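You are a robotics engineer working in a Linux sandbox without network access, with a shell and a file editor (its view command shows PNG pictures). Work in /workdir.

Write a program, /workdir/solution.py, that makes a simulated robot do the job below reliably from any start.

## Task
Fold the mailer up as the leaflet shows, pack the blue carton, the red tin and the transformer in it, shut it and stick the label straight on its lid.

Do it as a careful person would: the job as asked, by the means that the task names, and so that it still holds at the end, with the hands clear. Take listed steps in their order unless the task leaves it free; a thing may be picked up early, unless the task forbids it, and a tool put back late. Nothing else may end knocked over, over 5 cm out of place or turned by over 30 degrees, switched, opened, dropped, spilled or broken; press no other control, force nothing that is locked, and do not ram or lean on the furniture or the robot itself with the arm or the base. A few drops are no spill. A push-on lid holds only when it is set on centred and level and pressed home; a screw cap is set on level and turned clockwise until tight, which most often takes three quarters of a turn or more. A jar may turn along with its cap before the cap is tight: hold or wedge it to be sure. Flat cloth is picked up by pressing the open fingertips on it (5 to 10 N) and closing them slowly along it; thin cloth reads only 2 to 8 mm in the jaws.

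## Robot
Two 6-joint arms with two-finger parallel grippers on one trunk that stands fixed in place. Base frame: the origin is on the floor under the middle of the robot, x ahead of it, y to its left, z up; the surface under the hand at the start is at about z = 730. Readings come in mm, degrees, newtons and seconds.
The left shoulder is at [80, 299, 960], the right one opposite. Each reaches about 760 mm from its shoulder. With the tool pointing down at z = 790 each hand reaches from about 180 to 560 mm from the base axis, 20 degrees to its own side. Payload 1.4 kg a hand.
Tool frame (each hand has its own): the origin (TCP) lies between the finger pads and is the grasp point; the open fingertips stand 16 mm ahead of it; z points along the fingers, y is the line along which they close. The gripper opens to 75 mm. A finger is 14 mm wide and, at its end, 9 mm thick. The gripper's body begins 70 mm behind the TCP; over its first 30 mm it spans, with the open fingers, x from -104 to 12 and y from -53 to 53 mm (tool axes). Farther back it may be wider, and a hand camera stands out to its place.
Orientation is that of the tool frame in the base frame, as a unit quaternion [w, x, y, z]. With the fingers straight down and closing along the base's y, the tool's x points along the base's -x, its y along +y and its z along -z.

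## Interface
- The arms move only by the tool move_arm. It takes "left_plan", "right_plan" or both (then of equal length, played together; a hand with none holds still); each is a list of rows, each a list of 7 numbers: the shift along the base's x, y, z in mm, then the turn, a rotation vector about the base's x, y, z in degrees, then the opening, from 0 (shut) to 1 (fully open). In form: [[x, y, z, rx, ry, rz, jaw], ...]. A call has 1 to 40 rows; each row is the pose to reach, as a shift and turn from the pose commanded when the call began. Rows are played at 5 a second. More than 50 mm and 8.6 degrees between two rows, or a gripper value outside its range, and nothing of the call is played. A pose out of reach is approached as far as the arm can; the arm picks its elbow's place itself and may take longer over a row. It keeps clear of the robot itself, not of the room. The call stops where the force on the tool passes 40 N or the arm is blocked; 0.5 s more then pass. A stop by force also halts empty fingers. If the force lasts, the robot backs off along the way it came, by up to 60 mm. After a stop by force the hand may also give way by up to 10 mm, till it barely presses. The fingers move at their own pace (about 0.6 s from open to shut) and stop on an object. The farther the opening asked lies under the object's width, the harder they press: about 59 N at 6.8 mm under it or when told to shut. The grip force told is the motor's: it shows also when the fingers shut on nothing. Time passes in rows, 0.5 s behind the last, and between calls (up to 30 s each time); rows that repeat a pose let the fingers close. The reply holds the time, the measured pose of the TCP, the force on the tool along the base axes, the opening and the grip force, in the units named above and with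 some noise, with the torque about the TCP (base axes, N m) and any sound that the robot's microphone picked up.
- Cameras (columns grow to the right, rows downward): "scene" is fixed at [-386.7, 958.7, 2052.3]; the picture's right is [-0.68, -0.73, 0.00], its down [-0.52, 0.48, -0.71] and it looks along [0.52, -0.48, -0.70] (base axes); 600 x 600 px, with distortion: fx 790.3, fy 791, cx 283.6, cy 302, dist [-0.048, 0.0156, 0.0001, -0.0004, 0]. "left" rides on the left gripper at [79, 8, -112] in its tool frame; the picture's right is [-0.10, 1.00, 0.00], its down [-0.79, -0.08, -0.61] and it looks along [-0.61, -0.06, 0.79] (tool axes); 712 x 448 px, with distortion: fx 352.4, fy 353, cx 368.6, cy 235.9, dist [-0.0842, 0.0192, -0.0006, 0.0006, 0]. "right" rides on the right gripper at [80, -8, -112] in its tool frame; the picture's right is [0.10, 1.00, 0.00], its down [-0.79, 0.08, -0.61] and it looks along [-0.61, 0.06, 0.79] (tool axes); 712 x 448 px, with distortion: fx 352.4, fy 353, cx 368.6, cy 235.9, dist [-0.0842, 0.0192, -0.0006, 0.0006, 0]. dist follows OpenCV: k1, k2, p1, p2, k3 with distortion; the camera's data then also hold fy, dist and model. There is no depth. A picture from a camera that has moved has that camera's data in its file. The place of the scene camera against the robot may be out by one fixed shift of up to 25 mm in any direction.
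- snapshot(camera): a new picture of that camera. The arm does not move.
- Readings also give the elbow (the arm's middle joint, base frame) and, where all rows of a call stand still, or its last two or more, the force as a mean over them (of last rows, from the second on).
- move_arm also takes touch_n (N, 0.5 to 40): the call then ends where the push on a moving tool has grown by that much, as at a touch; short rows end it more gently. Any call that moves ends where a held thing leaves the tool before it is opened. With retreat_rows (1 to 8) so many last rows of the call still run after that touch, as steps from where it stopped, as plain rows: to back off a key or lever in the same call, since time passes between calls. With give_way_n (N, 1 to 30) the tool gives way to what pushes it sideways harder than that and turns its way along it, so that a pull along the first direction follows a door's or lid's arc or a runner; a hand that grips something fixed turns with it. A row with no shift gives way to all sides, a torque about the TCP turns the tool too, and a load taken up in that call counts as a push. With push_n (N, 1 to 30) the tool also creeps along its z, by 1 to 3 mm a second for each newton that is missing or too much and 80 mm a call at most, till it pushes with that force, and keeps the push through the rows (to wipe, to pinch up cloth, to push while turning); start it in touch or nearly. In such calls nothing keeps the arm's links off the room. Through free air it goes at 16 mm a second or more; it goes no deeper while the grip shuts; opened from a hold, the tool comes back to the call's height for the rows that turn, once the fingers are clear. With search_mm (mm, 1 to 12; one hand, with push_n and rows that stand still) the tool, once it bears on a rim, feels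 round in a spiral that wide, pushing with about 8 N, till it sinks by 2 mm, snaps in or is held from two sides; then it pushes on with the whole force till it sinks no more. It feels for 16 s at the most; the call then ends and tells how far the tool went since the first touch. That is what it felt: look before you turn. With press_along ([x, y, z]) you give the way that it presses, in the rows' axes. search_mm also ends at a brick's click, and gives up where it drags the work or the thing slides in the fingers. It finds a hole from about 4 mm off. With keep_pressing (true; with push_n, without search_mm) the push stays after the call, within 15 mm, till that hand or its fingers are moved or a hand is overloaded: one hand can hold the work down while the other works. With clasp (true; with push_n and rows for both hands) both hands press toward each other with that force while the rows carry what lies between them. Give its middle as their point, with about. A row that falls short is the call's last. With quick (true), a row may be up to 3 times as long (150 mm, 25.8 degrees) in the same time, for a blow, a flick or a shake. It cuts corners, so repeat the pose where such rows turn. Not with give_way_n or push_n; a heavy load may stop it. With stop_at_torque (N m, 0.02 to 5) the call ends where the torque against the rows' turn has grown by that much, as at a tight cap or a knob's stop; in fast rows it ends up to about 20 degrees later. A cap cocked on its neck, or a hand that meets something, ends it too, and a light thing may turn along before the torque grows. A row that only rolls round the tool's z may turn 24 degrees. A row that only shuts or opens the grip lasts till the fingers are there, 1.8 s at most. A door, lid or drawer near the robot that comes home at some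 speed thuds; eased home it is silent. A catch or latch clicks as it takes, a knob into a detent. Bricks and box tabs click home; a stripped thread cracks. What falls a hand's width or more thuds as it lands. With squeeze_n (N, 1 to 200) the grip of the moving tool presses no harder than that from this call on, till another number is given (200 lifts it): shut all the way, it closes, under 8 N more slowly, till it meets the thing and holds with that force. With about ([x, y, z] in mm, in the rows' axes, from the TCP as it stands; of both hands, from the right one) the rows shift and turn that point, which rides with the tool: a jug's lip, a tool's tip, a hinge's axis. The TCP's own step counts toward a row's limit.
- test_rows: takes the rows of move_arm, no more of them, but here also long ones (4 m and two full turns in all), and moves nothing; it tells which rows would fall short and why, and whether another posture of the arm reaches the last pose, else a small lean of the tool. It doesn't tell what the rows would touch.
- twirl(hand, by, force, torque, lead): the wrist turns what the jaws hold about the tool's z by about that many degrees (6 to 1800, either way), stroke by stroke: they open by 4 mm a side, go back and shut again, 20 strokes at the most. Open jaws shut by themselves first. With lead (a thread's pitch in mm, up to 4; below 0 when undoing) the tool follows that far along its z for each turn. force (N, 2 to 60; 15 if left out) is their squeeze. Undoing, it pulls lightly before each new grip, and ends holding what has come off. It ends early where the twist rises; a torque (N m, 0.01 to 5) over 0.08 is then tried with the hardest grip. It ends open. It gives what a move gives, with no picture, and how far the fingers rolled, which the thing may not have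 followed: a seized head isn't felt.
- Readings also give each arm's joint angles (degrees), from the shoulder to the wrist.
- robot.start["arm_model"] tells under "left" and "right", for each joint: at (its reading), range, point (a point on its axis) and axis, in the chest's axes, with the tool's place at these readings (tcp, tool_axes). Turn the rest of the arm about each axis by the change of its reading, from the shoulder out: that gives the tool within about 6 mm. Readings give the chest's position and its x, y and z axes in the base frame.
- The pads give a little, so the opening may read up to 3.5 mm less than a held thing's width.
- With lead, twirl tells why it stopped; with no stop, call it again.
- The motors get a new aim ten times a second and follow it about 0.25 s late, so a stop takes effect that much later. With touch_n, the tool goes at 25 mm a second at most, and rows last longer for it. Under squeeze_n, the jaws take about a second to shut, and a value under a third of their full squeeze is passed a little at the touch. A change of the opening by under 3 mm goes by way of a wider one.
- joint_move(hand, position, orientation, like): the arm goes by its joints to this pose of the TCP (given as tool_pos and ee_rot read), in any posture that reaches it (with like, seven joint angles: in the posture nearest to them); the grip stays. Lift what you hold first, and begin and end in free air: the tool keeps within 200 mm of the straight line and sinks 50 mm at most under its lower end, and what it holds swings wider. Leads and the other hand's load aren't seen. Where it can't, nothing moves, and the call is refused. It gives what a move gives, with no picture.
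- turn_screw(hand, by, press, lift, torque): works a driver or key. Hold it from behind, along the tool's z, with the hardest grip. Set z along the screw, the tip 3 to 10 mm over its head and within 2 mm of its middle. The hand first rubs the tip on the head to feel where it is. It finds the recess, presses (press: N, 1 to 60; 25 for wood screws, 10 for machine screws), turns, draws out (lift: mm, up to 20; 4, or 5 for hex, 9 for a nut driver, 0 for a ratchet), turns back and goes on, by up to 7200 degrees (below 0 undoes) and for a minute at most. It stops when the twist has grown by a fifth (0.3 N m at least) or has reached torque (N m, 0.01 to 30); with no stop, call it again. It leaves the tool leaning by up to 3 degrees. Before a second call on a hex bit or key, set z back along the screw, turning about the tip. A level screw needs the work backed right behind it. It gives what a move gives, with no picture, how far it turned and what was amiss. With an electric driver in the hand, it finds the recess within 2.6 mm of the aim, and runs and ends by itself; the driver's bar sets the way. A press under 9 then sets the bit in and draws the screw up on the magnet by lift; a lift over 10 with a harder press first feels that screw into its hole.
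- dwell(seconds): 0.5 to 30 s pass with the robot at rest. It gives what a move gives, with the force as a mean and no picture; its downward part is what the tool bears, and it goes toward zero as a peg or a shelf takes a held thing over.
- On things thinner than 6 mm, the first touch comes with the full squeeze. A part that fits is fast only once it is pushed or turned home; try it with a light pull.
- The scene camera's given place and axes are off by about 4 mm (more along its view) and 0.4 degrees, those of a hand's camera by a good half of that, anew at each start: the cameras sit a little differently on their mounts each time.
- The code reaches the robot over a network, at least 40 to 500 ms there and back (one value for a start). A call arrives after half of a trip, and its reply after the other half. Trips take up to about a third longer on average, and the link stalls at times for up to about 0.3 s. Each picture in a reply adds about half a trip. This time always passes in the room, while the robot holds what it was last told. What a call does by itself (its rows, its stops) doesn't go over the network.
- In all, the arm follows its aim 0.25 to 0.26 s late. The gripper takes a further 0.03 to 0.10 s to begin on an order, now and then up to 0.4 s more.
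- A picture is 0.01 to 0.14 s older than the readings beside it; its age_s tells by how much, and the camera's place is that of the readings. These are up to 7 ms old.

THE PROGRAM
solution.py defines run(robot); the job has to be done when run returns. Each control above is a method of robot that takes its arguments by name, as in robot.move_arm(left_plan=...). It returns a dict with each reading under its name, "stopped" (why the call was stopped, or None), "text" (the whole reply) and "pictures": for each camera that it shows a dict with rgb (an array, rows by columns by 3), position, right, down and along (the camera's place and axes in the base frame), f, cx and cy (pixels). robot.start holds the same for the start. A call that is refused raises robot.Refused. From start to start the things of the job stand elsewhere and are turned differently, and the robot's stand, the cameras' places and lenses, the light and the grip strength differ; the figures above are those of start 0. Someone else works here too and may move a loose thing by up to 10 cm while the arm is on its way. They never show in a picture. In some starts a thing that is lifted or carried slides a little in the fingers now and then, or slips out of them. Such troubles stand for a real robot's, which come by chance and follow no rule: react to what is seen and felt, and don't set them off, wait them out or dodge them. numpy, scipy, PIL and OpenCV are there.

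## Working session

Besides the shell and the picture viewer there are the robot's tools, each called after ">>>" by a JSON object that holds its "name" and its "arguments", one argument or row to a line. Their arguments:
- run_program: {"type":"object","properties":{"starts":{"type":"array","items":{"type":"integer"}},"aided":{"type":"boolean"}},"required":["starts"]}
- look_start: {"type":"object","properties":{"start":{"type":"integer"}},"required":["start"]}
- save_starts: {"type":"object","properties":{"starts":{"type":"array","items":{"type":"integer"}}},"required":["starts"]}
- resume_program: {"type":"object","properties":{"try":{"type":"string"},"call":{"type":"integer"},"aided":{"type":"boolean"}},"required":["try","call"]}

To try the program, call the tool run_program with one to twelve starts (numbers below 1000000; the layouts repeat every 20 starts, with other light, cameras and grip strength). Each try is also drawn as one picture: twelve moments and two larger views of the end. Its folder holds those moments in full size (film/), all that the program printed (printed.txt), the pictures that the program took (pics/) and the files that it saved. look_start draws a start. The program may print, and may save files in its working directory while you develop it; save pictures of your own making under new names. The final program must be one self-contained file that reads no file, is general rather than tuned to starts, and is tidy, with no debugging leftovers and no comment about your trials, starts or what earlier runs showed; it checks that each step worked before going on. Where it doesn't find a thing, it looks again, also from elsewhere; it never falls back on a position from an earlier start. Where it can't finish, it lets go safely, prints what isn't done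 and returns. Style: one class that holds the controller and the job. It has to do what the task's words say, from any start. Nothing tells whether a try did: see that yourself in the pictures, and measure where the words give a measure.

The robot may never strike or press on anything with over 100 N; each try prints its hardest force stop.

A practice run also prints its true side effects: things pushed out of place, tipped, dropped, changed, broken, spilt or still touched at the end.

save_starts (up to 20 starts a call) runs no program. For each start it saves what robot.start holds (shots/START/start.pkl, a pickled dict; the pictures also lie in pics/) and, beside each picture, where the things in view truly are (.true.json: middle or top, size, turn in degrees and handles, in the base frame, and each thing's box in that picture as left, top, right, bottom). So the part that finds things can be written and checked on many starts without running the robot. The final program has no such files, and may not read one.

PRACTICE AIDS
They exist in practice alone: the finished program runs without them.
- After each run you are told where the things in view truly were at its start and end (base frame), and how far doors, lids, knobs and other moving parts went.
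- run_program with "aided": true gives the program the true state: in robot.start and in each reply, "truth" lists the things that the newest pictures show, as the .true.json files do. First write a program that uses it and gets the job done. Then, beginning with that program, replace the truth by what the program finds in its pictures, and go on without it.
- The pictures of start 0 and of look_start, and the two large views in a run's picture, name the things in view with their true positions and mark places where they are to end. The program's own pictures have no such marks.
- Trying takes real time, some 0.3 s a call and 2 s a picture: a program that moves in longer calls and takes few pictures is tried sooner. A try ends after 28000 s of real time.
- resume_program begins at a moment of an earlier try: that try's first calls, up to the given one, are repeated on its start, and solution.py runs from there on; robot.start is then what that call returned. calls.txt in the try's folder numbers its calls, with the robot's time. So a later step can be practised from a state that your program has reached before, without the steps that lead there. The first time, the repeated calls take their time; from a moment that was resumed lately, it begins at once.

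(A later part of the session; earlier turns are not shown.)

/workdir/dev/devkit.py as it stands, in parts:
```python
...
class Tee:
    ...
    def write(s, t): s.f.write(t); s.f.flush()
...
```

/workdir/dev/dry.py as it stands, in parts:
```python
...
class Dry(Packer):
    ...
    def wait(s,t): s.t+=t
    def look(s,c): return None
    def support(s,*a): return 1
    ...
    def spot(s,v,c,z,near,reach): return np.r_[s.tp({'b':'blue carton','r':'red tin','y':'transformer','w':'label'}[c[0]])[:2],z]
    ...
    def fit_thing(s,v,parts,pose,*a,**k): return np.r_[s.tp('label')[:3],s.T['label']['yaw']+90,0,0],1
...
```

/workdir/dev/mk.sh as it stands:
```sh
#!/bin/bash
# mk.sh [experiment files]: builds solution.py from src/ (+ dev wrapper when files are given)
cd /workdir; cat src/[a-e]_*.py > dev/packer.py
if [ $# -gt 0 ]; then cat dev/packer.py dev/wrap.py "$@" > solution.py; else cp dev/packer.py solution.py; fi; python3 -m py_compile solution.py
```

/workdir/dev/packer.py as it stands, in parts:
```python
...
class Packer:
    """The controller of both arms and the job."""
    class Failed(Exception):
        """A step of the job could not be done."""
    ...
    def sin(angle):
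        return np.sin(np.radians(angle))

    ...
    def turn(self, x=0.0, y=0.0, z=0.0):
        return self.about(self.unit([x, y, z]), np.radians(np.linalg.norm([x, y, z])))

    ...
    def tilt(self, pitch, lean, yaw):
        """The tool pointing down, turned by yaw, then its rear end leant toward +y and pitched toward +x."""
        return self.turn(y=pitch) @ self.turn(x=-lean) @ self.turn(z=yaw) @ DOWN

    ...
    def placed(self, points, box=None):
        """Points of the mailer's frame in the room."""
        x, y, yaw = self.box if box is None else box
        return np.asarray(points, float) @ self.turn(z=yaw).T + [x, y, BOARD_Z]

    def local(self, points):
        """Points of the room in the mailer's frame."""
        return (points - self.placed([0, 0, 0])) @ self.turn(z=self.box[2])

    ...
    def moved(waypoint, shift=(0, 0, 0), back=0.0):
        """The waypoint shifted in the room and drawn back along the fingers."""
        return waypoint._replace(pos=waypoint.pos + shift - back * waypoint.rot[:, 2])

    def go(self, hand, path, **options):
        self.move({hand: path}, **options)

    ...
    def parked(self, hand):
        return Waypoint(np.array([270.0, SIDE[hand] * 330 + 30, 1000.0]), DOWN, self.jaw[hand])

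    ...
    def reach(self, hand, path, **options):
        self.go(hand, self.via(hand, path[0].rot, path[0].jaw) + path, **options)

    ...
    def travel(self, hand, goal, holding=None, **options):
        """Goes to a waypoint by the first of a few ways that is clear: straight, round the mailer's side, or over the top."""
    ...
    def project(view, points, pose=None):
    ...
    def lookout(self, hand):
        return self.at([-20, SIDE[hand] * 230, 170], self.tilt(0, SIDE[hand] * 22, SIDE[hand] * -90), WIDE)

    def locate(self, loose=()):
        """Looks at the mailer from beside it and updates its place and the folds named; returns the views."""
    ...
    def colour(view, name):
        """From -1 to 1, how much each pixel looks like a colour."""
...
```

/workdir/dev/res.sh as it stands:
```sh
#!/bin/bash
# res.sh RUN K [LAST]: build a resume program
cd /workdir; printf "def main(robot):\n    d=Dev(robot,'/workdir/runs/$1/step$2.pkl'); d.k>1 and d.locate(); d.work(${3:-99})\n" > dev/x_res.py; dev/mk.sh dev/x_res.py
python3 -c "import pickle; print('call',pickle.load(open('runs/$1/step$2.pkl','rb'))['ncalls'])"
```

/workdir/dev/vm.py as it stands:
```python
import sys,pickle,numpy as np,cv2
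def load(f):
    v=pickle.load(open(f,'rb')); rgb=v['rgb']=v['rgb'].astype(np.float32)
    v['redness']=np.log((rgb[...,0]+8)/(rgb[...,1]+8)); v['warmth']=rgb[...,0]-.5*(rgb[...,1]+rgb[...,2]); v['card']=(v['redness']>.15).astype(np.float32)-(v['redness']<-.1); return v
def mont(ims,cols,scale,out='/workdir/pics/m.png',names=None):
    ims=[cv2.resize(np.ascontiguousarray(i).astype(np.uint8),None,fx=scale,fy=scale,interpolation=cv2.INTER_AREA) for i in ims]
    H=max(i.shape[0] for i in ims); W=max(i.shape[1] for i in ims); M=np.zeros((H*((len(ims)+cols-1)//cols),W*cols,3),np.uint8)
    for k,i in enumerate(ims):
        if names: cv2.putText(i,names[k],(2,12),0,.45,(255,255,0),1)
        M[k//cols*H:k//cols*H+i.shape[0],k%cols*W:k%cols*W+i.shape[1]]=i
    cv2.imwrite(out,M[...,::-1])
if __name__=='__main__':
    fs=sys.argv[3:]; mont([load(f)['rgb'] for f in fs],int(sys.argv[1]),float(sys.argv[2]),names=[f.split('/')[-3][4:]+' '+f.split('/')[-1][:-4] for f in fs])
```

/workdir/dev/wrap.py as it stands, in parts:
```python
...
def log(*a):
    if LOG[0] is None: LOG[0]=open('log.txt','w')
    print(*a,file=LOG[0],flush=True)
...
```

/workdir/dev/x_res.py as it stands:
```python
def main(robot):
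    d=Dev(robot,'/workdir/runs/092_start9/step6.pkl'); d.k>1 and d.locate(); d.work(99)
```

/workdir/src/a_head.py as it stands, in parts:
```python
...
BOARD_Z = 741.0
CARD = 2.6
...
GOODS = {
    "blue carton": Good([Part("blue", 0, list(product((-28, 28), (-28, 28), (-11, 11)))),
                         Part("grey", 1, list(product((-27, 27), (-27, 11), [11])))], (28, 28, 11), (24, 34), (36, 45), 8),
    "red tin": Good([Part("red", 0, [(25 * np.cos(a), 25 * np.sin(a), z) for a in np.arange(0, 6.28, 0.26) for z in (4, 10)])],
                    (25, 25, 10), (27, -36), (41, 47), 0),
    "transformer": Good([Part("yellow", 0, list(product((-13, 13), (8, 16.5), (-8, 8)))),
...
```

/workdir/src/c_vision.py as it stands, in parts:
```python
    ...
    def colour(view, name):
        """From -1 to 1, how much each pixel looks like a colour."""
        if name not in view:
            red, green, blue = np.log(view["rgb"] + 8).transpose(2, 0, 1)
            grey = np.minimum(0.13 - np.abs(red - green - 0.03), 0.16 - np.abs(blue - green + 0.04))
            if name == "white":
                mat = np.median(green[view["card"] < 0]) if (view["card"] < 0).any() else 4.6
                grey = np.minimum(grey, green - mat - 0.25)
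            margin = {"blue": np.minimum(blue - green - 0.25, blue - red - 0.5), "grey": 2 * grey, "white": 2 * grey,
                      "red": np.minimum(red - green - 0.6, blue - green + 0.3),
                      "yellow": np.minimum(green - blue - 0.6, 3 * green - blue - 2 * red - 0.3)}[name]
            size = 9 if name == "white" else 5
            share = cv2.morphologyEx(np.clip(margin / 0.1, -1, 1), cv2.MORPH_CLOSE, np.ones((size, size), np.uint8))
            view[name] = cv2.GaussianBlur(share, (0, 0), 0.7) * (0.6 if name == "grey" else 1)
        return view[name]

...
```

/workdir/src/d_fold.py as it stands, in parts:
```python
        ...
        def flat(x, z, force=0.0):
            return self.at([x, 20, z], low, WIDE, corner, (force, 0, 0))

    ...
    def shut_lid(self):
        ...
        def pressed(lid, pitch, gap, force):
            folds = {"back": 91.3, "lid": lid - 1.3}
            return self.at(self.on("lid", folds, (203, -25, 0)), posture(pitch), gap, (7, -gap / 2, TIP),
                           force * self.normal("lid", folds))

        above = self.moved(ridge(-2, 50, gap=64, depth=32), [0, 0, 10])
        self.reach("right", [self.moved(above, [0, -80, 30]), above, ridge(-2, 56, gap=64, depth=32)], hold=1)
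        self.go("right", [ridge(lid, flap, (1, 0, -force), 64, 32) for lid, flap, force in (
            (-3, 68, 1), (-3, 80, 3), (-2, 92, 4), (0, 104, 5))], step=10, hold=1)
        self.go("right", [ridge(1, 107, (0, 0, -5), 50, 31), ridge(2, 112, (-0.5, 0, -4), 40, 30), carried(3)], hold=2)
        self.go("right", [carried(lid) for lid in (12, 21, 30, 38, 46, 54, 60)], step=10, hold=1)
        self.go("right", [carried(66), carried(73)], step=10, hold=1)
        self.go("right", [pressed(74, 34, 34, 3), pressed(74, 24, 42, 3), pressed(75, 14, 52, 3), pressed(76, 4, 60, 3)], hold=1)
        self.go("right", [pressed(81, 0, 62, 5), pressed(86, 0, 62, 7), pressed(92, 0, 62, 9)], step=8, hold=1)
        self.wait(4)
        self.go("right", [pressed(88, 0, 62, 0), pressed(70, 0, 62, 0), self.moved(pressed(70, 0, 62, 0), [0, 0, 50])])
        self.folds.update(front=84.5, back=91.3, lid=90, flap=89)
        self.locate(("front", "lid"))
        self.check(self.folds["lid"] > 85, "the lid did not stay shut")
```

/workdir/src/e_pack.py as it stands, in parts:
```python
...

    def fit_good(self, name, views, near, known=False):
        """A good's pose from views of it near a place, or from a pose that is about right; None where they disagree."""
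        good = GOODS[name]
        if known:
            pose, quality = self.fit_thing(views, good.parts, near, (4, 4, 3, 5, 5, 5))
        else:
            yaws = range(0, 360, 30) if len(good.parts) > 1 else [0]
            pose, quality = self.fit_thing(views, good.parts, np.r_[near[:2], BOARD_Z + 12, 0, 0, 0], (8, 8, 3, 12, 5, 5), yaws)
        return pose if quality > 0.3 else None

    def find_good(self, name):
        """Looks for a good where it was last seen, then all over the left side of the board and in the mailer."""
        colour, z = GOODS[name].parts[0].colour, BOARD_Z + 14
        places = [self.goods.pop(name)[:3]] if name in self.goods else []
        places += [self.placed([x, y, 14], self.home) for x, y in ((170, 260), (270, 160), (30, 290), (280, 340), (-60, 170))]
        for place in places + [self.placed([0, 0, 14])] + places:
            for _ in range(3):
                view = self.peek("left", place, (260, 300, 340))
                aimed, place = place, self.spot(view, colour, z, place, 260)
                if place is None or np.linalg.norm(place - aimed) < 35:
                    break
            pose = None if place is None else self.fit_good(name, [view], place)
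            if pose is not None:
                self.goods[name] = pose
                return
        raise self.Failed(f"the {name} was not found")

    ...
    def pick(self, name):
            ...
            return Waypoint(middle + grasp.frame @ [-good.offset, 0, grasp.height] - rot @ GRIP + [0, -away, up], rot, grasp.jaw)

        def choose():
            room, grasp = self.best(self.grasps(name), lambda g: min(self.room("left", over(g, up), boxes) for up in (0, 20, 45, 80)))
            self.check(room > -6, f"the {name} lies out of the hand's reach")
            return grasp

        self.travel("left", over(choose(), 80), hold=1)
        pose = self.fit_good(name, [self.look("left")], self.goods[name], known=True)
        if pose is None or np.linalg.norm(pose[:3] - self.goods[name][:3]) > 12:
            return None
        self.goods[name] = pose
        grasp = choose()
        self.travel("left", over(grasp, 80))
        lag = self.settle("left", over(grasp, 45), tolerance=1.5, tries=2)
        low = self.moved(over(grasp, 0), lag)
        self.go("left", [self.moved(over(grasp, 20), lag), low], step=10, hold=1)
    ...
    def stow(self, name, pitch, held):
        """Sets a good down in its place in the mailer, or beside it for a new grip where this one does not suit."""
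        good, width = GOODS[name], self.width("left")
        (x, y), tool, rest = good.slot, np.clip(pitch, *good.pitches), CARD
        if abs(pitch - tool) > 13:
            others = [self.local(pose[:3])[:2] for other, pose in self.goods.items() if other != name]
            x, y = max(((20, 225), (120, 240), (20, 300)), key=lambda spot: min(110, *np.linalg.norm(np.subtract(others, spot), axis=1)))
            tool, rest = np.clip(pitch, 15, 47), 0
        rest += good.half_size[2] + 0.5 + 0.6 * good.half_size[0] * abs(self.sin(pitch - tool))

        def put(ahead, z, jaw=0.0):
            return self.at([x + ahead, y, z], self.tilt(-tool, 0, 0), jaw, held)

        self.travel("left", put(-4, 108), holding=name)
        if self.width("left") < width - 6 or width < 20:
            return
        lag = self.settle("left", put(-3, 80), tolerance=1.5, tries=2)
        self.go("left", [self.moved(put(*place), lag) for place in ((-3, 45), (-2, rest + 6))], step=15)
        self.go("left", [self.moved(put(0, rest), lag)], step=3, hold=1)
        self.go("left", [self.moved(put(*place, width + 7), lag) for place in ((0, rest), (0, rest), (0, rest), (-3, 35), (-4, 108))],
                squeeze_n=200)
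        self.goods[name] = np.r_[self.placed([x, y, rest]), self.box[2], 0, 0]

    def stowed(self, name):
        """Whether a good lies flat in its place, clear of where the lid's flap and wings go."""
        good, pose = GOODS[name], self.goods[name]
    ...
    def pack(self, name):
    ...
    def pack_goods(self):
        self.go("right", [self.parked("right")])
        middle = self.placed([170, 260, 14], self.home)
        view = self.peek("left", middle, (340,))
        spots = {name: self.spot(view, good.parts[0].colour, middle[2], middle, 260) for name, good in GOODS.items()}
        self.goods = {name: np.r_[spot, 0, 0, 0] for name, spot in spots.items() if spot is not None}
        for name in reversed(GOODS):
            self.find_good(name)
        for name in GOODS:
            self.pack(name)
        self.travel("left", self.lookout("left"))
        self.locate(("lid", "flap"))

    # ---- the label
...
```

View /workdir/pics/m.png

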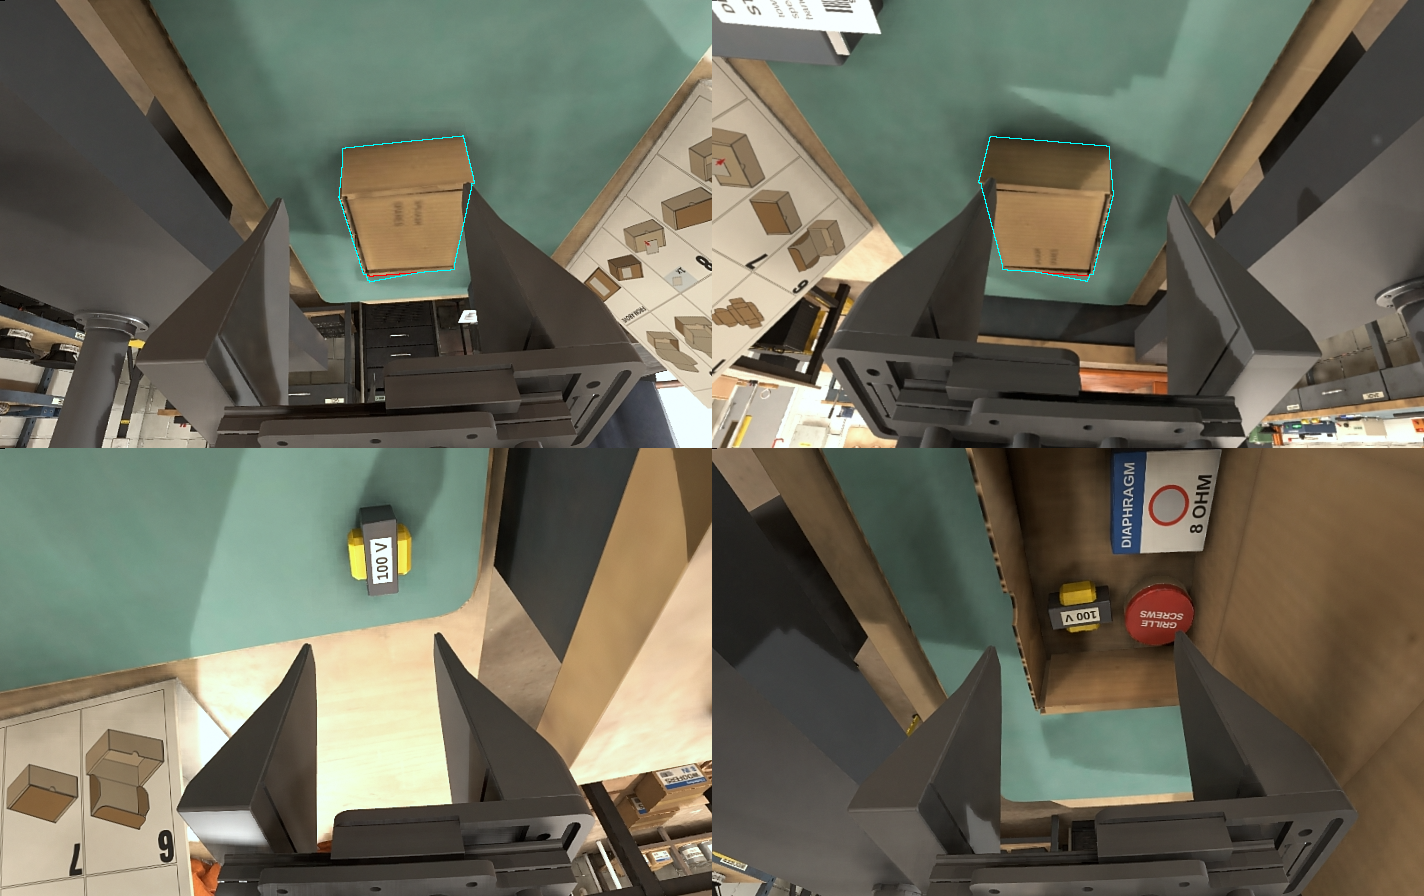

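```bash
cd /workdir; python3 - <<'E'
import re
p='src/e_pack.py'; s=open(p).read()
old=s[s.index("    def fit_good("):s.index("    def find_good(")]
new='''    def fit_good(self, name, views, near):
        """A good's pose from views of it near a place, or from a pose that is about right; None where they disagree.

        It is taken to lie flat unless it reaches over the board's edge or does not look flat."""
        good = GOODS[name]
        x, y = near[:2] - self.home[:2]
        z = BOARD_Z + good.half_size[2] + CARD * np.all(np.abs(self.local(near[:3])[:2]) < (57, 84))
        yaws = range(0, 360, 30) if len(good.parts) > 1 and len(near) == 3 else [0]
        spread, yaw = ((8, 8, 3, 12, 5, 5), 0) if len(near) == 3 else ((4, 4, 3, 5, 5, 5), near[3])
        for loose in (0, 1)[int(x > 275 or y > 360):]:
            start = near if loose and len(near) > 3 else np.r_[near[:2], z, yaw, 0, 0]
            pose, quality = self.fit_thing(views, good.parts, start, np.multiply(spread, (1, 1, loose, 1, loose, loose)), yaws)
            if quality > 0.3:
                return pose
        return None

'''
s=s.replace(old,new)
s=s.replace('self.fit_good(name, [self.look("left")], self.goods[name], known=True)','self.fit_good(name, [self.look("left")], self.goods[name])')
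s=s.replace('''        (x, y), tool, rest = good.slot, np.clip(pitch, *good.pitches), CARD
''','''        (x, y), tool, lean, rest = good.slot, np.clip(pitch, *good.pitches), -good.slot[1] / 5, CARD
''')
s=s.replace("tool, rest = np.clip(pitch, 15, 47), 0\n","tool, lean, rest = np.clip(pitch, 15, 47), 0, 0\n")
s=s.replace("rest += good.half_size[2] + 0.5 + 0.6 * good.half_size[0] * abs(self.sin(pitch - tool))","rest += good.half_size[2] + 0.5 + 0.6 * good.half_size[0] * (abs(self.sin(pitch - tool)) + abs(self.sin(lean)))")
s=s.replace("self.tilt(-tool, 0, 0), jaw, held)","self.turn(x=-lean) @ self.tilt(-tool, 0, 0), jaw, held)")
s=s.replace("put(*place, width + 7)","put(*place, width + 6)")
s=s.replace('''        self.goods[name] = np.r_[self.placed([x, y, rest]), self.box[2], 0, 0]
''','''        self.goods[name] = np.r_[self.placed([x, y, rest]), self.box[2], 0, 0]
        self.travel("left", self.lookout("left"))
        self.locate(("lid", "flap"))
''')
s=s.replace('''            self.pack(name)
        self.travel("left", self.lookout("left"))
        self.locate(("lid", "flap"))
''','''            self.pack(name)
        self.travel("left", self.lookout("left"))
        self.locate(("lid", "flap"))
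''')
s=s.replace('''        self.go("right", [self.parked("right")])
        middle = self.placed([170, 260, 14], self.home)''','''        self.reach("right", [self.lookout("right")])
        middle = self.placed([170, 260, 14], self.home)''')
open(p,'w').write(s)
p='src/a_head.py'; s=open(p).read()
s=s.replace("(24, 34), (36, 45)","(24, 33), (36, 45)").replace("(27, -36)","(27, -34)")
open(p,'w').write(s)
p='src/d_fold.py'; s=open(p).read()
old=s[s.index('''        self.go("right", [pressed(81, 0, 62, 5)'''):]
new='''        self.folds.update(front=84.5, back=91.3, lid=90, flap=89)
        for force in (9, 13, 17):
            self.go("right", [pressed(81, 0, 62, 5), pressed(86, 0, 62, 7), pressed(92, 0, 62, force)], step=8, hold=1)
            self.wait(4)
            self.go("right", [pressed(88, 0, 62, 0), pressed(70, 0, 62, 0), self.moved(pressed(70, 0, 62, 0), [0, 0, 50])])
            if self.support(self.locate(("front",)), {}, {"lid": 80}) > 0:
                return
            self.reach("right", [self.moved(pressed(70, 0, 62, 0), [0, 0, 50]), pressed(70, 0, 62, 0)])
        raise self.Failed("the lid did not stay shut")
'''
s=s.replace(old,new); open(p,'w').write(s)
E
dev/mk.sh; cat dev/g3.py | head -40; sed -n 1,200p dev/dry.py
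```

```text
import sys,glob,time; sys.path.insert(0,'/workdir/dev')
from dry import *
import vm
d=Dry(9)
def one(f):
    v=vm.load(f); n=int(f.split('start')[1].split('/')[0]); d.box=v['box']; d.home=v['home']; out=[]
    if '/088' in f: v['rgb']=(v['rgb']*Dry(n).balance[v['camera']]).astype(np.float32)
    for name,g in GOODS.items():
        t=v['T'][name]; p=np.array(t['centre'])+[*v['offs'][:2],0]; u=d.project(v,p); vis=30<u[0]<680 and 20<u[1]<185
        x=Packer.spot(d,v,g.parts[0].colour,755,d.placed([150,200,0],d.home),300); e=None if x is None else int(np.linalg.norm((x-p)[:2]))
        out.append((name[:3],'ok' if e is not None and e<35 else 'none' if e is None and not vis else 'MISS' if e is None else 'FALSE',f[14:-4],None if x is None else d.local(x)[:2].astype(int).tolist(),e))
    return out
if __name__=='__main__':
    from multiprocessing import Pool
    from collections import Counter
    fs=[f for a in sys.argv[1:] for f in sorted(glob.glob('/workdir/runs/%s/views/*left.pkl'%a))]
    R=sum(Pool(2).map(one,fs),[]); print(Counter(r[:2] for r in R))
    for r in [r for r in R if r[1] in('MISS','FALSE')][:40]: print(*r)
"""dry run: a perfect robot with real calibration errors, checks reach and clearances of all rows"""
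import sys,pickle,json,glob,os; sys.path.insert(0,'/workdir/dev')
from packer import *
import packer
np.set_printoptions(precision=1,suppress=True,linewidth=170)
class Fake:
    Refused=KeyError
    def __init__(s,n): s.start=pickle.load(open(f'/workdir/shots/{n}/start.pkl','rb'))
CAL={int(f.split('start')[1].split('/')[0]):f for f in sorted(glob.glob('/workdir/runs/*/step1.pkl')) if np.any(pickle.load(open(f,'rb'))['offs'])}
class Dry(Packer):
    def __init__(s,n,cal=None):
        super().__init__(Fake(n)); s.T={}; s.offs=np.zeros(3)
        for f in glob.glob(f'/workdir/shots/{n}/pics/*.true.json'):
            for t in json.load(open(f))['things']: s.T[t['name']]=t
        if cal is not None: D=pickle.load(open(CAL[cal],'rb')); s.error=D['error']; s.offs=D['offs']
        m=s.T['mailer']; s.box=np.array([*m['centre'][:2],m['yaw']+90.])+s.offs; s.home=s.box.copy(); s.state=dict(s.state); s.rows=[]; s.t=0; s.w=45; s.packed={}; s.notes=[]
        s.q={h:Packer.joints(s,h) for h in HANDS}
    def joints(s,h): return s.q[h]
    def calibrate(s): s.both(lambda h:[s.parked(h)]); s.rows=[]
    def check(s,*a): pass
    def wait(s,t): s.t+=t
    def look(s,c): return None
    def support(s,*a): return 1
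    def fit_mailer(s,v,b,l): return s.box,s.folds,999
    def follow(s,h): pass
    def overshoot(s,h): return np.zeros(3)
    def resync(s): pass
    def has_card(s,h): return True
    def hold_down(s,h,*a,**k): s.state[h+'_wrist_force']=[0,0,22]; super().hold_down(h,*a,**k)
    def feel_board(s,h,f,o): s.go(h,[f(0)]); return 0
    def width(s,h): return s.w
    def braced(s,h,q,push): return q
    def true_joints(s,h,pos,rot,q):
        q,m=super().true_joints(h,pos,rot,q); s.miss=max(getattr(s,'miss',0),m); return q,m
    def move(s,*a,**k): s.miss=0; super().move(*a,**k)
    def tp(s,name):
        if name in s.packed: return s.packed[name]
        t=s.T[name]; return np.r_[np.array(t['centre'])+[*s.offs[:2],0],t['yaw'],0,t['tilt']]
    def spot(s,v,c,z,near,reach): return np.r_[s.tp({'b':'blue carton','r':'red tin','y':'transformer','w':'label'}[c[0]])[:2],z]
    def fit_good(s,name,*a,**k): s.cur=name; return s.tp(name)
    def grasps(s,name): s.G=super().grasps(name); return s.G
    def best(s,ch,f,enough=4.):
        ch=list(ch); r,c=Packer.best(ch,f,enough); who=sys._getframe(1).f_code.co_name; i=[x is c for x in ch].index(True)
        if who=='choose': s.w=c[2]; s.note='h%d p%d%s r%.0f #%d'%(np.degrees(np.arctan2(c[0][1,0],c[0][0,0])),c[1],' roll'*(c[4]>1),r,i)
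        elif r<enough or who=='travel' and i>4: s.notes.append('%s<%s#%d r%.0f'%(who,sys._getframe(2).f_code.co_name,i,r))
        return r,c
    def stow(s,name,*a): s.notes.append(name[:3]+' '+s.note); super().stow(name,*a); s.packed[name]=s.goods[name]
    def fit_thing(s,v,parts,pose,*a,**k): return np.r_[s.tp('label')[:3],s.T['label']['yaw']+90,0,0],1
    def play(s,rows,**o):
        f=sys._getframe(2)
        while f.f_code.co_name in('go','both','reach','move','settle','<lambda>'): f=f.f_back
        tag='%s:%d'%(f.f_code.co_name,f.f_lineno-f.f_code.co_firstlineno)
        rows=s.spaced(rows); s.t+=.2*len(rows)+.7
        for r in rows:
            for h,w in r.items(): s.command[h]=w[:2]; s.jaw[h]=w.jaw; s.q[h]=s.solve(h,w.pos,w.rot,s.q[h])[0]
            s.rows.append((tag,list(r),{h:(*s.command[h],s.jaw[h]) for h in HANDS},s.box.copy(),dict(s.folds),s.miss,{h:s.q[h] for h in HANDS},{h:s.true_pose(h,s.q[h]) for h in HANDS}))
import plan
def spheres(d,h,which):
    M=d.home[:2]; o=np.array([*M,741.]); k=2 if which=='nom' else 7
    pos=np.array([r[k][h][0] for r in d.rows])-o; R=np.array([r[k][h][1] for r in d.rows]); jw=np.array([r[2][h][2] for r in d.rows])
    A,L,_,_=plan.arm(h,M,pos,R,0); B=plan.arm(h,M,pos,R,1)[0]
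    return A+(B-A)*jw[:,None,None]/75,L
LIM=dict(joint=2.5,shelf=10,feeder=3,bench=3,leaflet=5,arm=8,miss=-3,board=3)
def audit(d,lim=LIM,self_by='nom'):
    M=d.home[:2]; S={}; out={}; rows=d.rows
    for h in HANDS:
        s_,L=spheres(d,h,'true'); n_=S[h]=spheres(d,h,'nom')[0] if self_by=='nom' else s_-[*d.offs[:2],0,0]; tip=np.char.startswith(L,'tip')|np.char.startswith(L,'fin')
        q=np.array([r[6][h] for r in rows]); lm=d.model[h]['range']
        m=lambda D:(D.min(1),L[D.argmin(1)]); nn=['']*len(rows)
        J=np.degrees(np.minimum(q-lm[:,0],lm[:,1]-q))
        out[h]=dict(joint=(J.min(1),J.argmin(1)),shelf=m(plan.boxd(n_,[-500,-900,49],[165-M[0],900,134])+5),
          feeder=m(plan.boxd(s_,[146,-335,0],[266,-215,75])+99*tip),bench=m(np.minimum(plan.boxd(s_,[-500,381,86],[325,900,123]),plan.boxd(s_,[-400,490,0],[300,900,450]))),
          leaflet=m(np.where(s_[...,1]<130,(300-s_[...,0])*plan.c(35)+(s_[...,2]+11)*plan.s(35)-s_[...,3],99)),board=m(s_[...,2]-s_[...,3]+99*tip),miss=(-np.array([r[5] for r in rows]),nn))
    v=[];l=[]
    for a,b in zip(S['left'],S['right']):
        D=np.linalg.norm(a[:,None,:3]-b[None,:,:3],axis=2)-a[:,None,3]-b[None,:,3]-10; i,j=np.unravel_index(D.argmin(),D.shape); v.append(D[i,j]); l.append(L[i]+'/'+L[j])
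    out['left']['arm']=out['right']['arm']=(v,l); bad={}
    for i,r in enumerate(rows):
        for h in r[1]:
            for k,(v,l) in out[h].items():
                if v[i]<lim[k]: bad[r[0],h[0],k]=min(bad.get((r[0],h[0],k),(99,'')),(v[i],str(l[i])))
    return bad
def one(a):
    exec(os.environ.get('SET',''),packer.__dict__)
    n,cal=a; d=Dry(n,cal); k0,k1=map(int,os.environ.get("K","0:99").split(':'))
    for k,(name,st) in enumerate(d.steps()[:k1]):
        if k0>=6 and k<k0:
            if k==5:
                d.box=np.array([max(352,d.home[0]),d.home[1]-7,1.5]); d.folds.update(front=86,back=86,**{h+e:v for h in HANDS for e,v in((' front ear',90),(' back ear',90),(' outer',89.5),(' top',88),(' inner',92))})
                d.both(lambda h:d.via(h,d.lookout(h).rot)+[d.lookout(h)])
            if k==7: d.folds.update({h+' wing':88 for h in HANDS})
            if k==8: d.folds['flap']=68
            if k==9: d.folds.update(front=84.5, back=91.3, lid=90, flap=89)
            continue
        if k==k0: d.rows=[]; d.t=0
        try: st()
        except Packer.Failed as e: print(n,name,e,flush=True)
    if d.notes: print(n,'; '.join(d.notes),flush=True)
    lim={**LIM,**eval('dict(%s)'%os.environ.get('LIM',''))}
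    return '%d'%n+('' if cal==n else 'c%s'%cal),d.t,audit(d,lim,os.environ.get('BY','nom'))
if __name__=='__main__':
    from multiprocessing import Pool
    jobs=[tuple(map(int,a.split('c'))) if 'c' in a else (int(a),int(a) if int(a) in CAL else None) for a in sys.argv[1:]]
    res=Pool(2).map(one,jobs); allb={}
    for n,t,bad in res:
        for k,v in bad.items(): allb.setdefault(k,{}).setdefault(v[1],[]).append('%s:%.0f'%(n,v[0]))
    print('sim time %.0f'%res[0][1])
    for k,v in sorted(allb.items()): print(*k,' | '.join(l+' '+' '.join(x) for l,x in v.items()))
```

```bash
cd /workdir; cat > dev/g4.py <<'E'
import sys,glob,time; sys.path.insert(0,'/workdir/dev')
from dry import *
import vm
d=Dry(9)
def one(f):
    v=vm.load(f); n=int(f.split('start')[1].split('/')[0]); d.box=v['box']; d.home=v['home']; out=[]
    if '/088' in f: v['rgb']=(v['rgb']*Dry(n).balance[v['camera']]).astype(np.float32)
    if not v['caller'].startswith(('find_good','pick','pack_g','main')): return []
    for name,g in GOODS.items():
        t=v['T'][name]; p=np.array(t['centre'])+[*v['offs'][:2],0]; u=d.project(v,p); vis=120<u[0]<600 and 50<u[1]<175
        if not vis: continue
        x=Packer.spot(d,v,g.parts[0].colour,755,p,80)
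        if x is None: out.append((f[14:-4],name[:3],'nospot')); continue
        Q=[]
        def ft(*a,**k):
            r=Packer.fit_thing(d,*a,**k); Q.append(round(float(r[1]),2)); return r
        d.fit_thing=ft
        r=Packer.fit_good(d,name,[v],x)
        out.append((f[14:-4],name[:3],'rel',(p-[*d.home[:2],741]).astype(int),'tilt',t['tilt'],'dist %.0f'%np.linalg.norm(p-v['pos']),Q,None if r is None else (r[:3]-p,int((r[3]-t['yaw']+45)%90-45),r[4:])))
    return out
if __name__=='__main__':
    from multiprocessing import Pool
    fs=[f for a in sys.argv[1:] for f in sorted(glob.glob('/workdir/runs/%s/views/*left.pkl'%a))]
    for r in sum(Pool(2).map(one,fs),[]): print(*r)
E
time python3 dev/g4.py '095*' | cut -c1-150;  K=6:7 LIM="shelf=8,arm=3,board=3,joint=0" python3 dev/dry.py 9 3 5 0 13 6 | cut -c1-250
```

```text
095_start9/views/193_left blu rel [221 238  11] tilt 0 dist 272 [0.53] (array([3.7, 0.6, 0. ]), 0, array([0., 0.]))
095_start9/views/193_left tra rel [221 304  11] tilt 0 dist 261 [0.59] (array([5.1, 0.8, 0. ]), 0, array([0., 0.]))
095_start9/views/195_left red rel [ 46 264  10] tilt 0 dist 257 [0.65] (array([1.2, 0.1, 0. ]), -37, array([0., 0.]))
095_start9/views/197_left blu rel [221 238  11] tilt 0 dist 270 [0.67] (array([ 3.5, -1.1,  0. ]), 0, array([0., 0.]))
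095_start9/views/197_left tra rel [221 304  11] tilt 0 dist 275 [0.57] (array([ 5.4, -0.7,  0. ]), 0, array([0., 0.]))
095_start9/views/199_left blu rel [221 238  11] tilt 0 dist 188 [0.73] (array([ 2.3, -0.7,  0. ]), 0, array([0., 0.]))
095_start9/views/212_left blu rel [49 31 14] tilt 0 dist 300 [0.67] (array([ 1.7, -0.3, -0.4]), 0, array([0., 0.]))
095_start9/views/214_left red rel [ 46 264  10] tilt 0 dist 184 [0.41] (array([-1.3,  1. ,  0. ]), -40, array([0., 0.]))
095_start9/views/228_left blu rel [50 32 14] tilt 0 dist 305 [0.54] (array([ 2.5, -0. , -0.4]), 0, array([0., 0.]))
095_start9/views/228_left red rel [ 54 -48  13] tilt 0 dist 302 [0.15, 0.23] None
095_start9/views/230_left tra rel [221 304  11] tilt 0 dist 212 [0.64] (array([5.4, 1.6, 0. ]), 0, array([0., 0.]))
095_start9/views/244_left blu rel [50 32 14] tilt 0 dist 232 [0.55] (array([ 1.7,  2. , -0.4]), 0, array([0., 0.]))
095_start9/views/244_left red rel [ 54 -48  13] tilt 0 dist 270 [0.29, 0.44] (array([ 1.8, -3. , -7.2]), 15, array([11.8,  1. ]))
095_start9/views/244_left tra rel [ -3 -38  14] tilt 0 dist 260 [0.65] (array([ 1. , -0.2, -0.4]), 0, array([0., 0.]))
3 blu h-22 p36 r10 #0; red h4 p41 r9 #0; tra h42 p26 r9 #6
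9 blu h90 p36 r5 #6; travel<stow#4 r4; red h6 p41 r9 #0; tra h-3 p14 r11 #0
0 blu h31 p36 r10 #0; red h0 p41 r9 #0; tra h-8 p26 r10 #5
13 blu h9 p48 r8 #2; red h0 p41 r9 #0; tra h81 p44 r7 #55; tra h1 p14 r12 #0
6 blu h83 p36 r10 #4; red h0 p41 r5 #0; tra h31 p20 r10 #2
5 blu h59 p54 roll r9 #348; travel<stow#3 r-0; red h-2 p41 r9 #0; tra h-1 p20 r11 #1
sim time 104
real	0m34.560s
user	0m49.579s
sys	0m0.510s
```

```bash
cd /workdir; cat > /tmp/t7.py <<'E'
import sys,glob; sys.path.insert(0,'/workdir/dev')
from dry import *
import vm,cv2
d=Dry(9); ims=[]
for k in ('228','244','214','195'):
    v=vm.load('/workdir/runs/095_start9/views/%s_left.pkl'%k)
    p=np.array(v['T']['red tin']['centre'])+[*v['offs'][:2],0]; u=d.project(v,p).astype(int)
    sl=np.s_[max(0,u[1]-70):max(0,u[1]-70)+140,u[0]-70:u[0]+70]
    ims+=[v['rgb'][sl].astype(np.uint8),np.repeat((127*(1+Packer.colour(v,'red')[sl]))[...,None],3,2).astype(np.uint8)]
    L=np.log(v['rgb']+8)
    for dx in (0,15,-15,45,-45): q=L[u[1]+12,u[0]+dx]; print(k,dx,v['rgb'][u[1]+12,u[0]+dx],'rg %.2f bg %.2f'%(q[0]-q[1],q[2]-q[1]))
vm.mont(ims,4,2.5)
E
python3 /tmp/t7.py
```

```text
228 0 [121.  44.  30.] rg 0.91 bg -0.31
228 15 [134.  43.  30.] rg 1.02 bg -0.29
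228 -15 [116.  37.  26.] rg 1.01 bg -0.28
228 45 [39. 29. 19.] rg 0.24 bg -0.32
228 -45 [52. 39. 25.] rg 0.24 bg -0.35
244 0 [111.  45.  32.] rg 0.81 bg -0.28
244 15 [181. 139. 125.] rg 0.25 bg -0.10
244 -15 [127.  56.  43.] rg 0.75 bg -0.23
244 45 [94. 72. 49.] rg 0.24 bg -0.34
244 -45 [65. 52. 36.] rg 0.20 bg -0.31
214 0 [152.  83.  72.] rg 0.56 bg -0.13
214 15 [240. 198. 186.] rg 0.19 bg -0.06
214 -15 [201. 152. 139.] rg 0.27 bg -0.08
214 45 [174.  91.  83.] rg 0.61 bg -0.08
214 -45 [182.  77.  66.] rg 0.80 bg -0.14
195 0 [156.  72.  58.] rg 0.72 bg -0.19
195 15 [225. 166. 154.] rg 0.29 bg -0.07
195 -15 [178.  73.  60.] rg 0.83 bg -0.17
195 45 [66. 83. 72.] rg -0.21 bg -0.13
195 -45 [ 80. 105.  92.] rg -0.25 bg -0.12
```

View /workdir/pics/m.png

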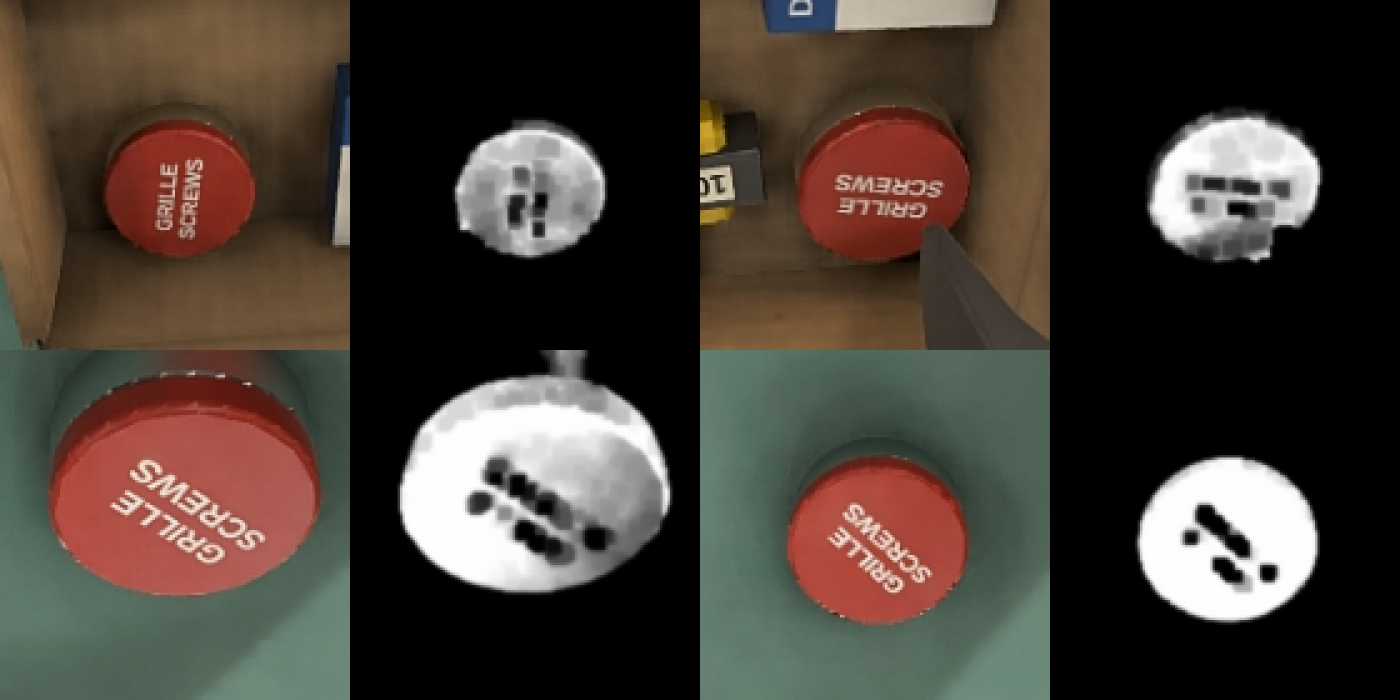

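```bash
cd /workdir; python3 - <<'E'
p='src/c_vision.py'; s=open(p).read()
s=s.replace('"red": np.minimum(red - green - 0.6, blue - green + 0.3),','"red": np.minimum(red - green - 0.42, red + blue - 2 * green - 0.24),')
s=s.replace('size = 9 if name == "white" else 5','size = 9 if name in ("white", "red") else 5')
open(p,'w').write(s)
E
dev/mk.sh; python3 dev/g3.py '088*' '095*' '092*'; python3 dev/g4.py '095*' '088*' | grep -v "^095.*\(blu\|tra\)" | cut -c1-150 | sed 's/array//g; s/views.//'
```

```text
Counter({('red', 'ok'): 58, ('tra', 'ok'): 57, ('blu', 'ok'): 49, ('blu', 'none'): 46, ('tra', 'none'): 39, ('red', 'none'): 37, ('red', 'FALSE'): 1, ('blu', 'MISS'): 1})
red FALSE 088_start11/views/055_left [283, 129] 189
blu MISS 095_start9/views/289_left None None
095_start9/195_left red rel [ 46 264  10] tilt 0 dist 257 [0.91] (([1.1, 0.1, 0. ]), -26, ([0., 0.]))
095_start9/214_left red rel [ 46 264  10] tilt 0 dist 184 [0.9] (([-1.8,  1.2,  0. ]), -27, ([0., 0.]))
095_start9/228_left red rel [ 54 -48  13] tilt 0 dist 302 [0.89] (([ 1.6,  0.4, -0.4]), 32, ([0., 0.]))
095_start9/244_left red rel [ 54 -48  13] tilt 0 dist 270 [0.88] (([ 0.5,  0.2, -0.4]), 22, ([0., 0.]))
088_start0/034_left red rel [117 262  10] tilt 0 dist 291 [0.9] (([ 2.2, -1.5,  0. ]), 2, ([0., 0.]))
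088_start0/036_left blu rel [231 262  11] tilt 0 dist 253 [0.57] (([3.2, 1.6, 0. ]), 0, ([0., 0.]))
088_start0/038_left blu rel [231 262  11] tilt 0 dist 288 [0.5] (([2.9, 3.3, 0. ]), 3, ([0., 0.]))
088_start0/038_left tra rel [259 131  11] tilt 0 dist 264 [0.67] (([4.7, 1. , 0. ]), 1, ([0., 0.]))
088_start11/044_left tra rel [147 196  11] tilt 0 dist 233 [0.67] (([-0.3,  3.2,  0. ]), 1, ([0., 0.]))
088_start11/046_left tra rel [147 196  11] tilt 0 dist 210 [0.49] (([2.4, 2.8, 0. ]), 0, ([0., 0.]))
088_start13/040_left tra rel [ 75 345  11] tilt 0 dist 280 [0.59] (([ 1.7, -0.9,  0. ]), 1, ([0., 0.]))
088_start13/042_left red rel [140 232  10] tilt 0 dist 209 [0.91] (([-0.8,  2.6,  0. ]), 33, ([0., 0.]))
088_start13/044_left red rel [140 232  10] tilt 0 dist 225 [0.92] (([-0.1,  0.3,  0. ]), 30, ([0., 0.]))
088_start13/046_left tra rel [ 75 345  11] tilt 0 dist 234 [0.63] (([ 1.2, -0.4,  0. ]), -1, ([0., 0.]))
088_start18/044_left blu rel [214 348  11] tilt 0 dist 237 [0.67] (([ 6.5, -1.7,  0. ]), -1, ([0., 0.]))
088_start18/044_left red rel [194 193  10] tilt 0 dist 258 [0.9] (([ 2.3, -0.8,  0. ]), 44, ([0., 0.]))
088_start18/046_left red rel [194 193  10] tilt 0 dist 234 [0.92] (([ 4.1, -1.9,  0. ]), 29, ([0., 0.]))
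088_start18/046_left tra rel [271 137  11] tilt 0 dist 275 [0.71] (([ 5. , -3.3,  0. ]), -2, ([0., 0.]))
088_start2/044_left blu rel [212 323  11] tilt 0 dist 232 [0.79] (([4.1, 1.4, 0. ]), 0, ([0., 0.]))
088_start2/046_left blu rel [212 323  11] tilt 0 dist 313 [0.81] (([4.1, 2.9, 0. ]), 0, ([0., 0.]))
088_start2/046_left tra rel [259 116  11] tilt 0 dist 263 [0.69] (([3.9, 0. , 0. ]), 0, ([0., 0.]))
088_start5/040_left red rel [206 237  10] tilt 0 dist 249 [0.91] (([-0.8,  2.5,  0. ]), -5, ([0., 0.]))
088_start5/042_left red rel [206 237  10] tilt 0 dist 260 [0.9] (([-0. ,  1.1,  0. ]), -18, ([0., 0.]))
```

```bash
cd /workdir; dev/res.sh 092_start9 6
```

```text
call 185
```

>>> {"name": "resume_program", "arguments": {
  "try": "092_start9",
  "call": 185,
  "aided": true
}}

```text
start 9: the program ran to its end; ended at 780 s after 161 calls; force stops 0; side effects: none; picture: runs/096_start9/film.png
truly, at the start (base frame, mm): mailer middle [324.0, 65.0, 742.0], turned -90.0 degrees; blue carton middle [545.0, 303.0, 752.0], turned 91.0 degrees; mailer inside top [328.0, 65.0, 744.0], turned -90.0 degrees; red tin middle [370.0, 329.0, 751.0], turned -144.0 degrees; transformer middle [545.0, 369.0, 752.0], turned 177.0 degrees; label middle [492.0, -210.0, 816.0], turned -90.0 degrees; mailer right front ear middle [237.0, -51.0, 742.0], turned to -0.0 degrees (shut 90.0, open 0.0); mailer right outer wall middle [324.0, -58.0, 742.0], turned to 0.0 degrees (shut 90.0, open 0.0); mailer right wall top middle [324.0, -90.0, 742.0], turned to -0.0 degrees (shut 90.0, open 0.0); mailer right inner wall middle [324.0, -122.0, 742.0], turned to -0.0 degrees (shut 90.0, open 0.0); mailer left inner wall middle [324.0, 252.0, 742.0], turned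 to -0.0 degrees (shut 90.0, open 0.0); mailer front wall middle [236.0, 65.0, 742.0], turned to 0.0 degrees (shut 90.0, open 0.0); mailer left wall top middle [324.0, 220.0, 742.0], turned to -0.0 degrees (shut 90.0, open 0.0); mailer right back ear middle [411.0, -51.0, 742.0], turned to 0.0 degrees (shut 90.0, open 0.0); mailer left outer wall middle [324.0, 187.0, 742.0], turned to 0.0 degrees (shut 90.0, open 0.0); packing board middle [394.0, 65.0, 735.0], turned -90.0 degrees
truly, at the end (base frame, mm): mailer middle [268.0, 52.0, 742.0], turned -87.0 degrees; label middle [267.0, 34.0, 800.0], turned -87.0 degrees; mailer left wall top middle [264.0, 142.0, 800.0], turned to 93.0 degrees (shut 90.0, open 0.0); mailer left outer wall middle [264.0, 145.0, 772.0], turned to 89.5 degrees (shut 90.0, open 0.0); mailer left lid wing middle [265.0, 134.0, 777.0], turned to 88.9 degrees (shut 90.0, open 0.0); mailer left inner wall middle [265.0, 138.0, 772.0], turned to 86.3 degrees (shut 90.0, open 0.0); mailer left front ear middle [230.0, 140.0, 772.0], turned to 89.5 degrees (shut 90.0, open 0.0); mailer right wall top middle [273.0, -39.0, 800.0], turned to 92.0 degrees (shut 90.0, open 0.0); mailer right outer wall middle [273.0, -42.0, 772.0], turned to 89.5 degrees (shut 90.0, open 0.0); mailer right front ear middle [238.0, -40.0, 772.0], turned to 89.5 degrees (shut 90.0, open 0.0); mailer right lid wing middle [272.0, -31.0, 777.0], turned to 88.9 degrees (shut 90.0, open 0.0); mailer right inner wall middle [272.0, -35.0, 772.0], turned to 87.3 degrees (shut 90.0, open 0.0); label feeder middle [530.0, -210.0, 778.0], turned -90.0 degrees; mailer lid middle [269.0, 52.0, 798.0], turned to 91.0 degrees (shut 90.0, open 0.0); cable reeler supply drum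 middle [70.0, 680.0, 1030.0], turned to 0.0 degrees (shut 0.0, open 360.0); mailer back wall middle [327.0, 54.0, 772.0], turned to 91.3 degrees (shut 90.0, open 0.0)
truly, parts that move: mailer right front ear turns from 90 (shut) to 0 (open) degrees: -0 at the start, -0 to 89.5 on the way, 89.5 at the end; mailer right outer wall turns from 90 (shut) to 0 (open) degrees: 0 at the start, 0 to 89.5 on the way, 89.5 at the end; mailer right wall top turns from 90 (shut) to 0 (open) degrees: -0 at the start, -0 to 92.5 on the way, 92 at the end; mailer right inner wall turns from 90 (shut) to 0 (open) degrees: -0 at the start, -0 to 87.3 on the way, 87.3 at the end; mailer left inner wall turns from 90 (shut) to 0 (open) degrees: -0 at the start, -0 to 86.3 on the way, 86.3 at the end; mailer front wall turns from 90 (shut) to 0 (open) degrees: 0 at the start, 0 to 86.4 on the way, 86.2 at the end; mailer left wall top turns from 90 (shut) to 0 (open) degrees: -0 at the start, -0 to 93.5 on the way, 93 at the end; mailer right back ear turns from 90 (shut) to 0 (open) degrees: 0 at the start, 0 to 89.5 on the way, 89.5 at the end
```

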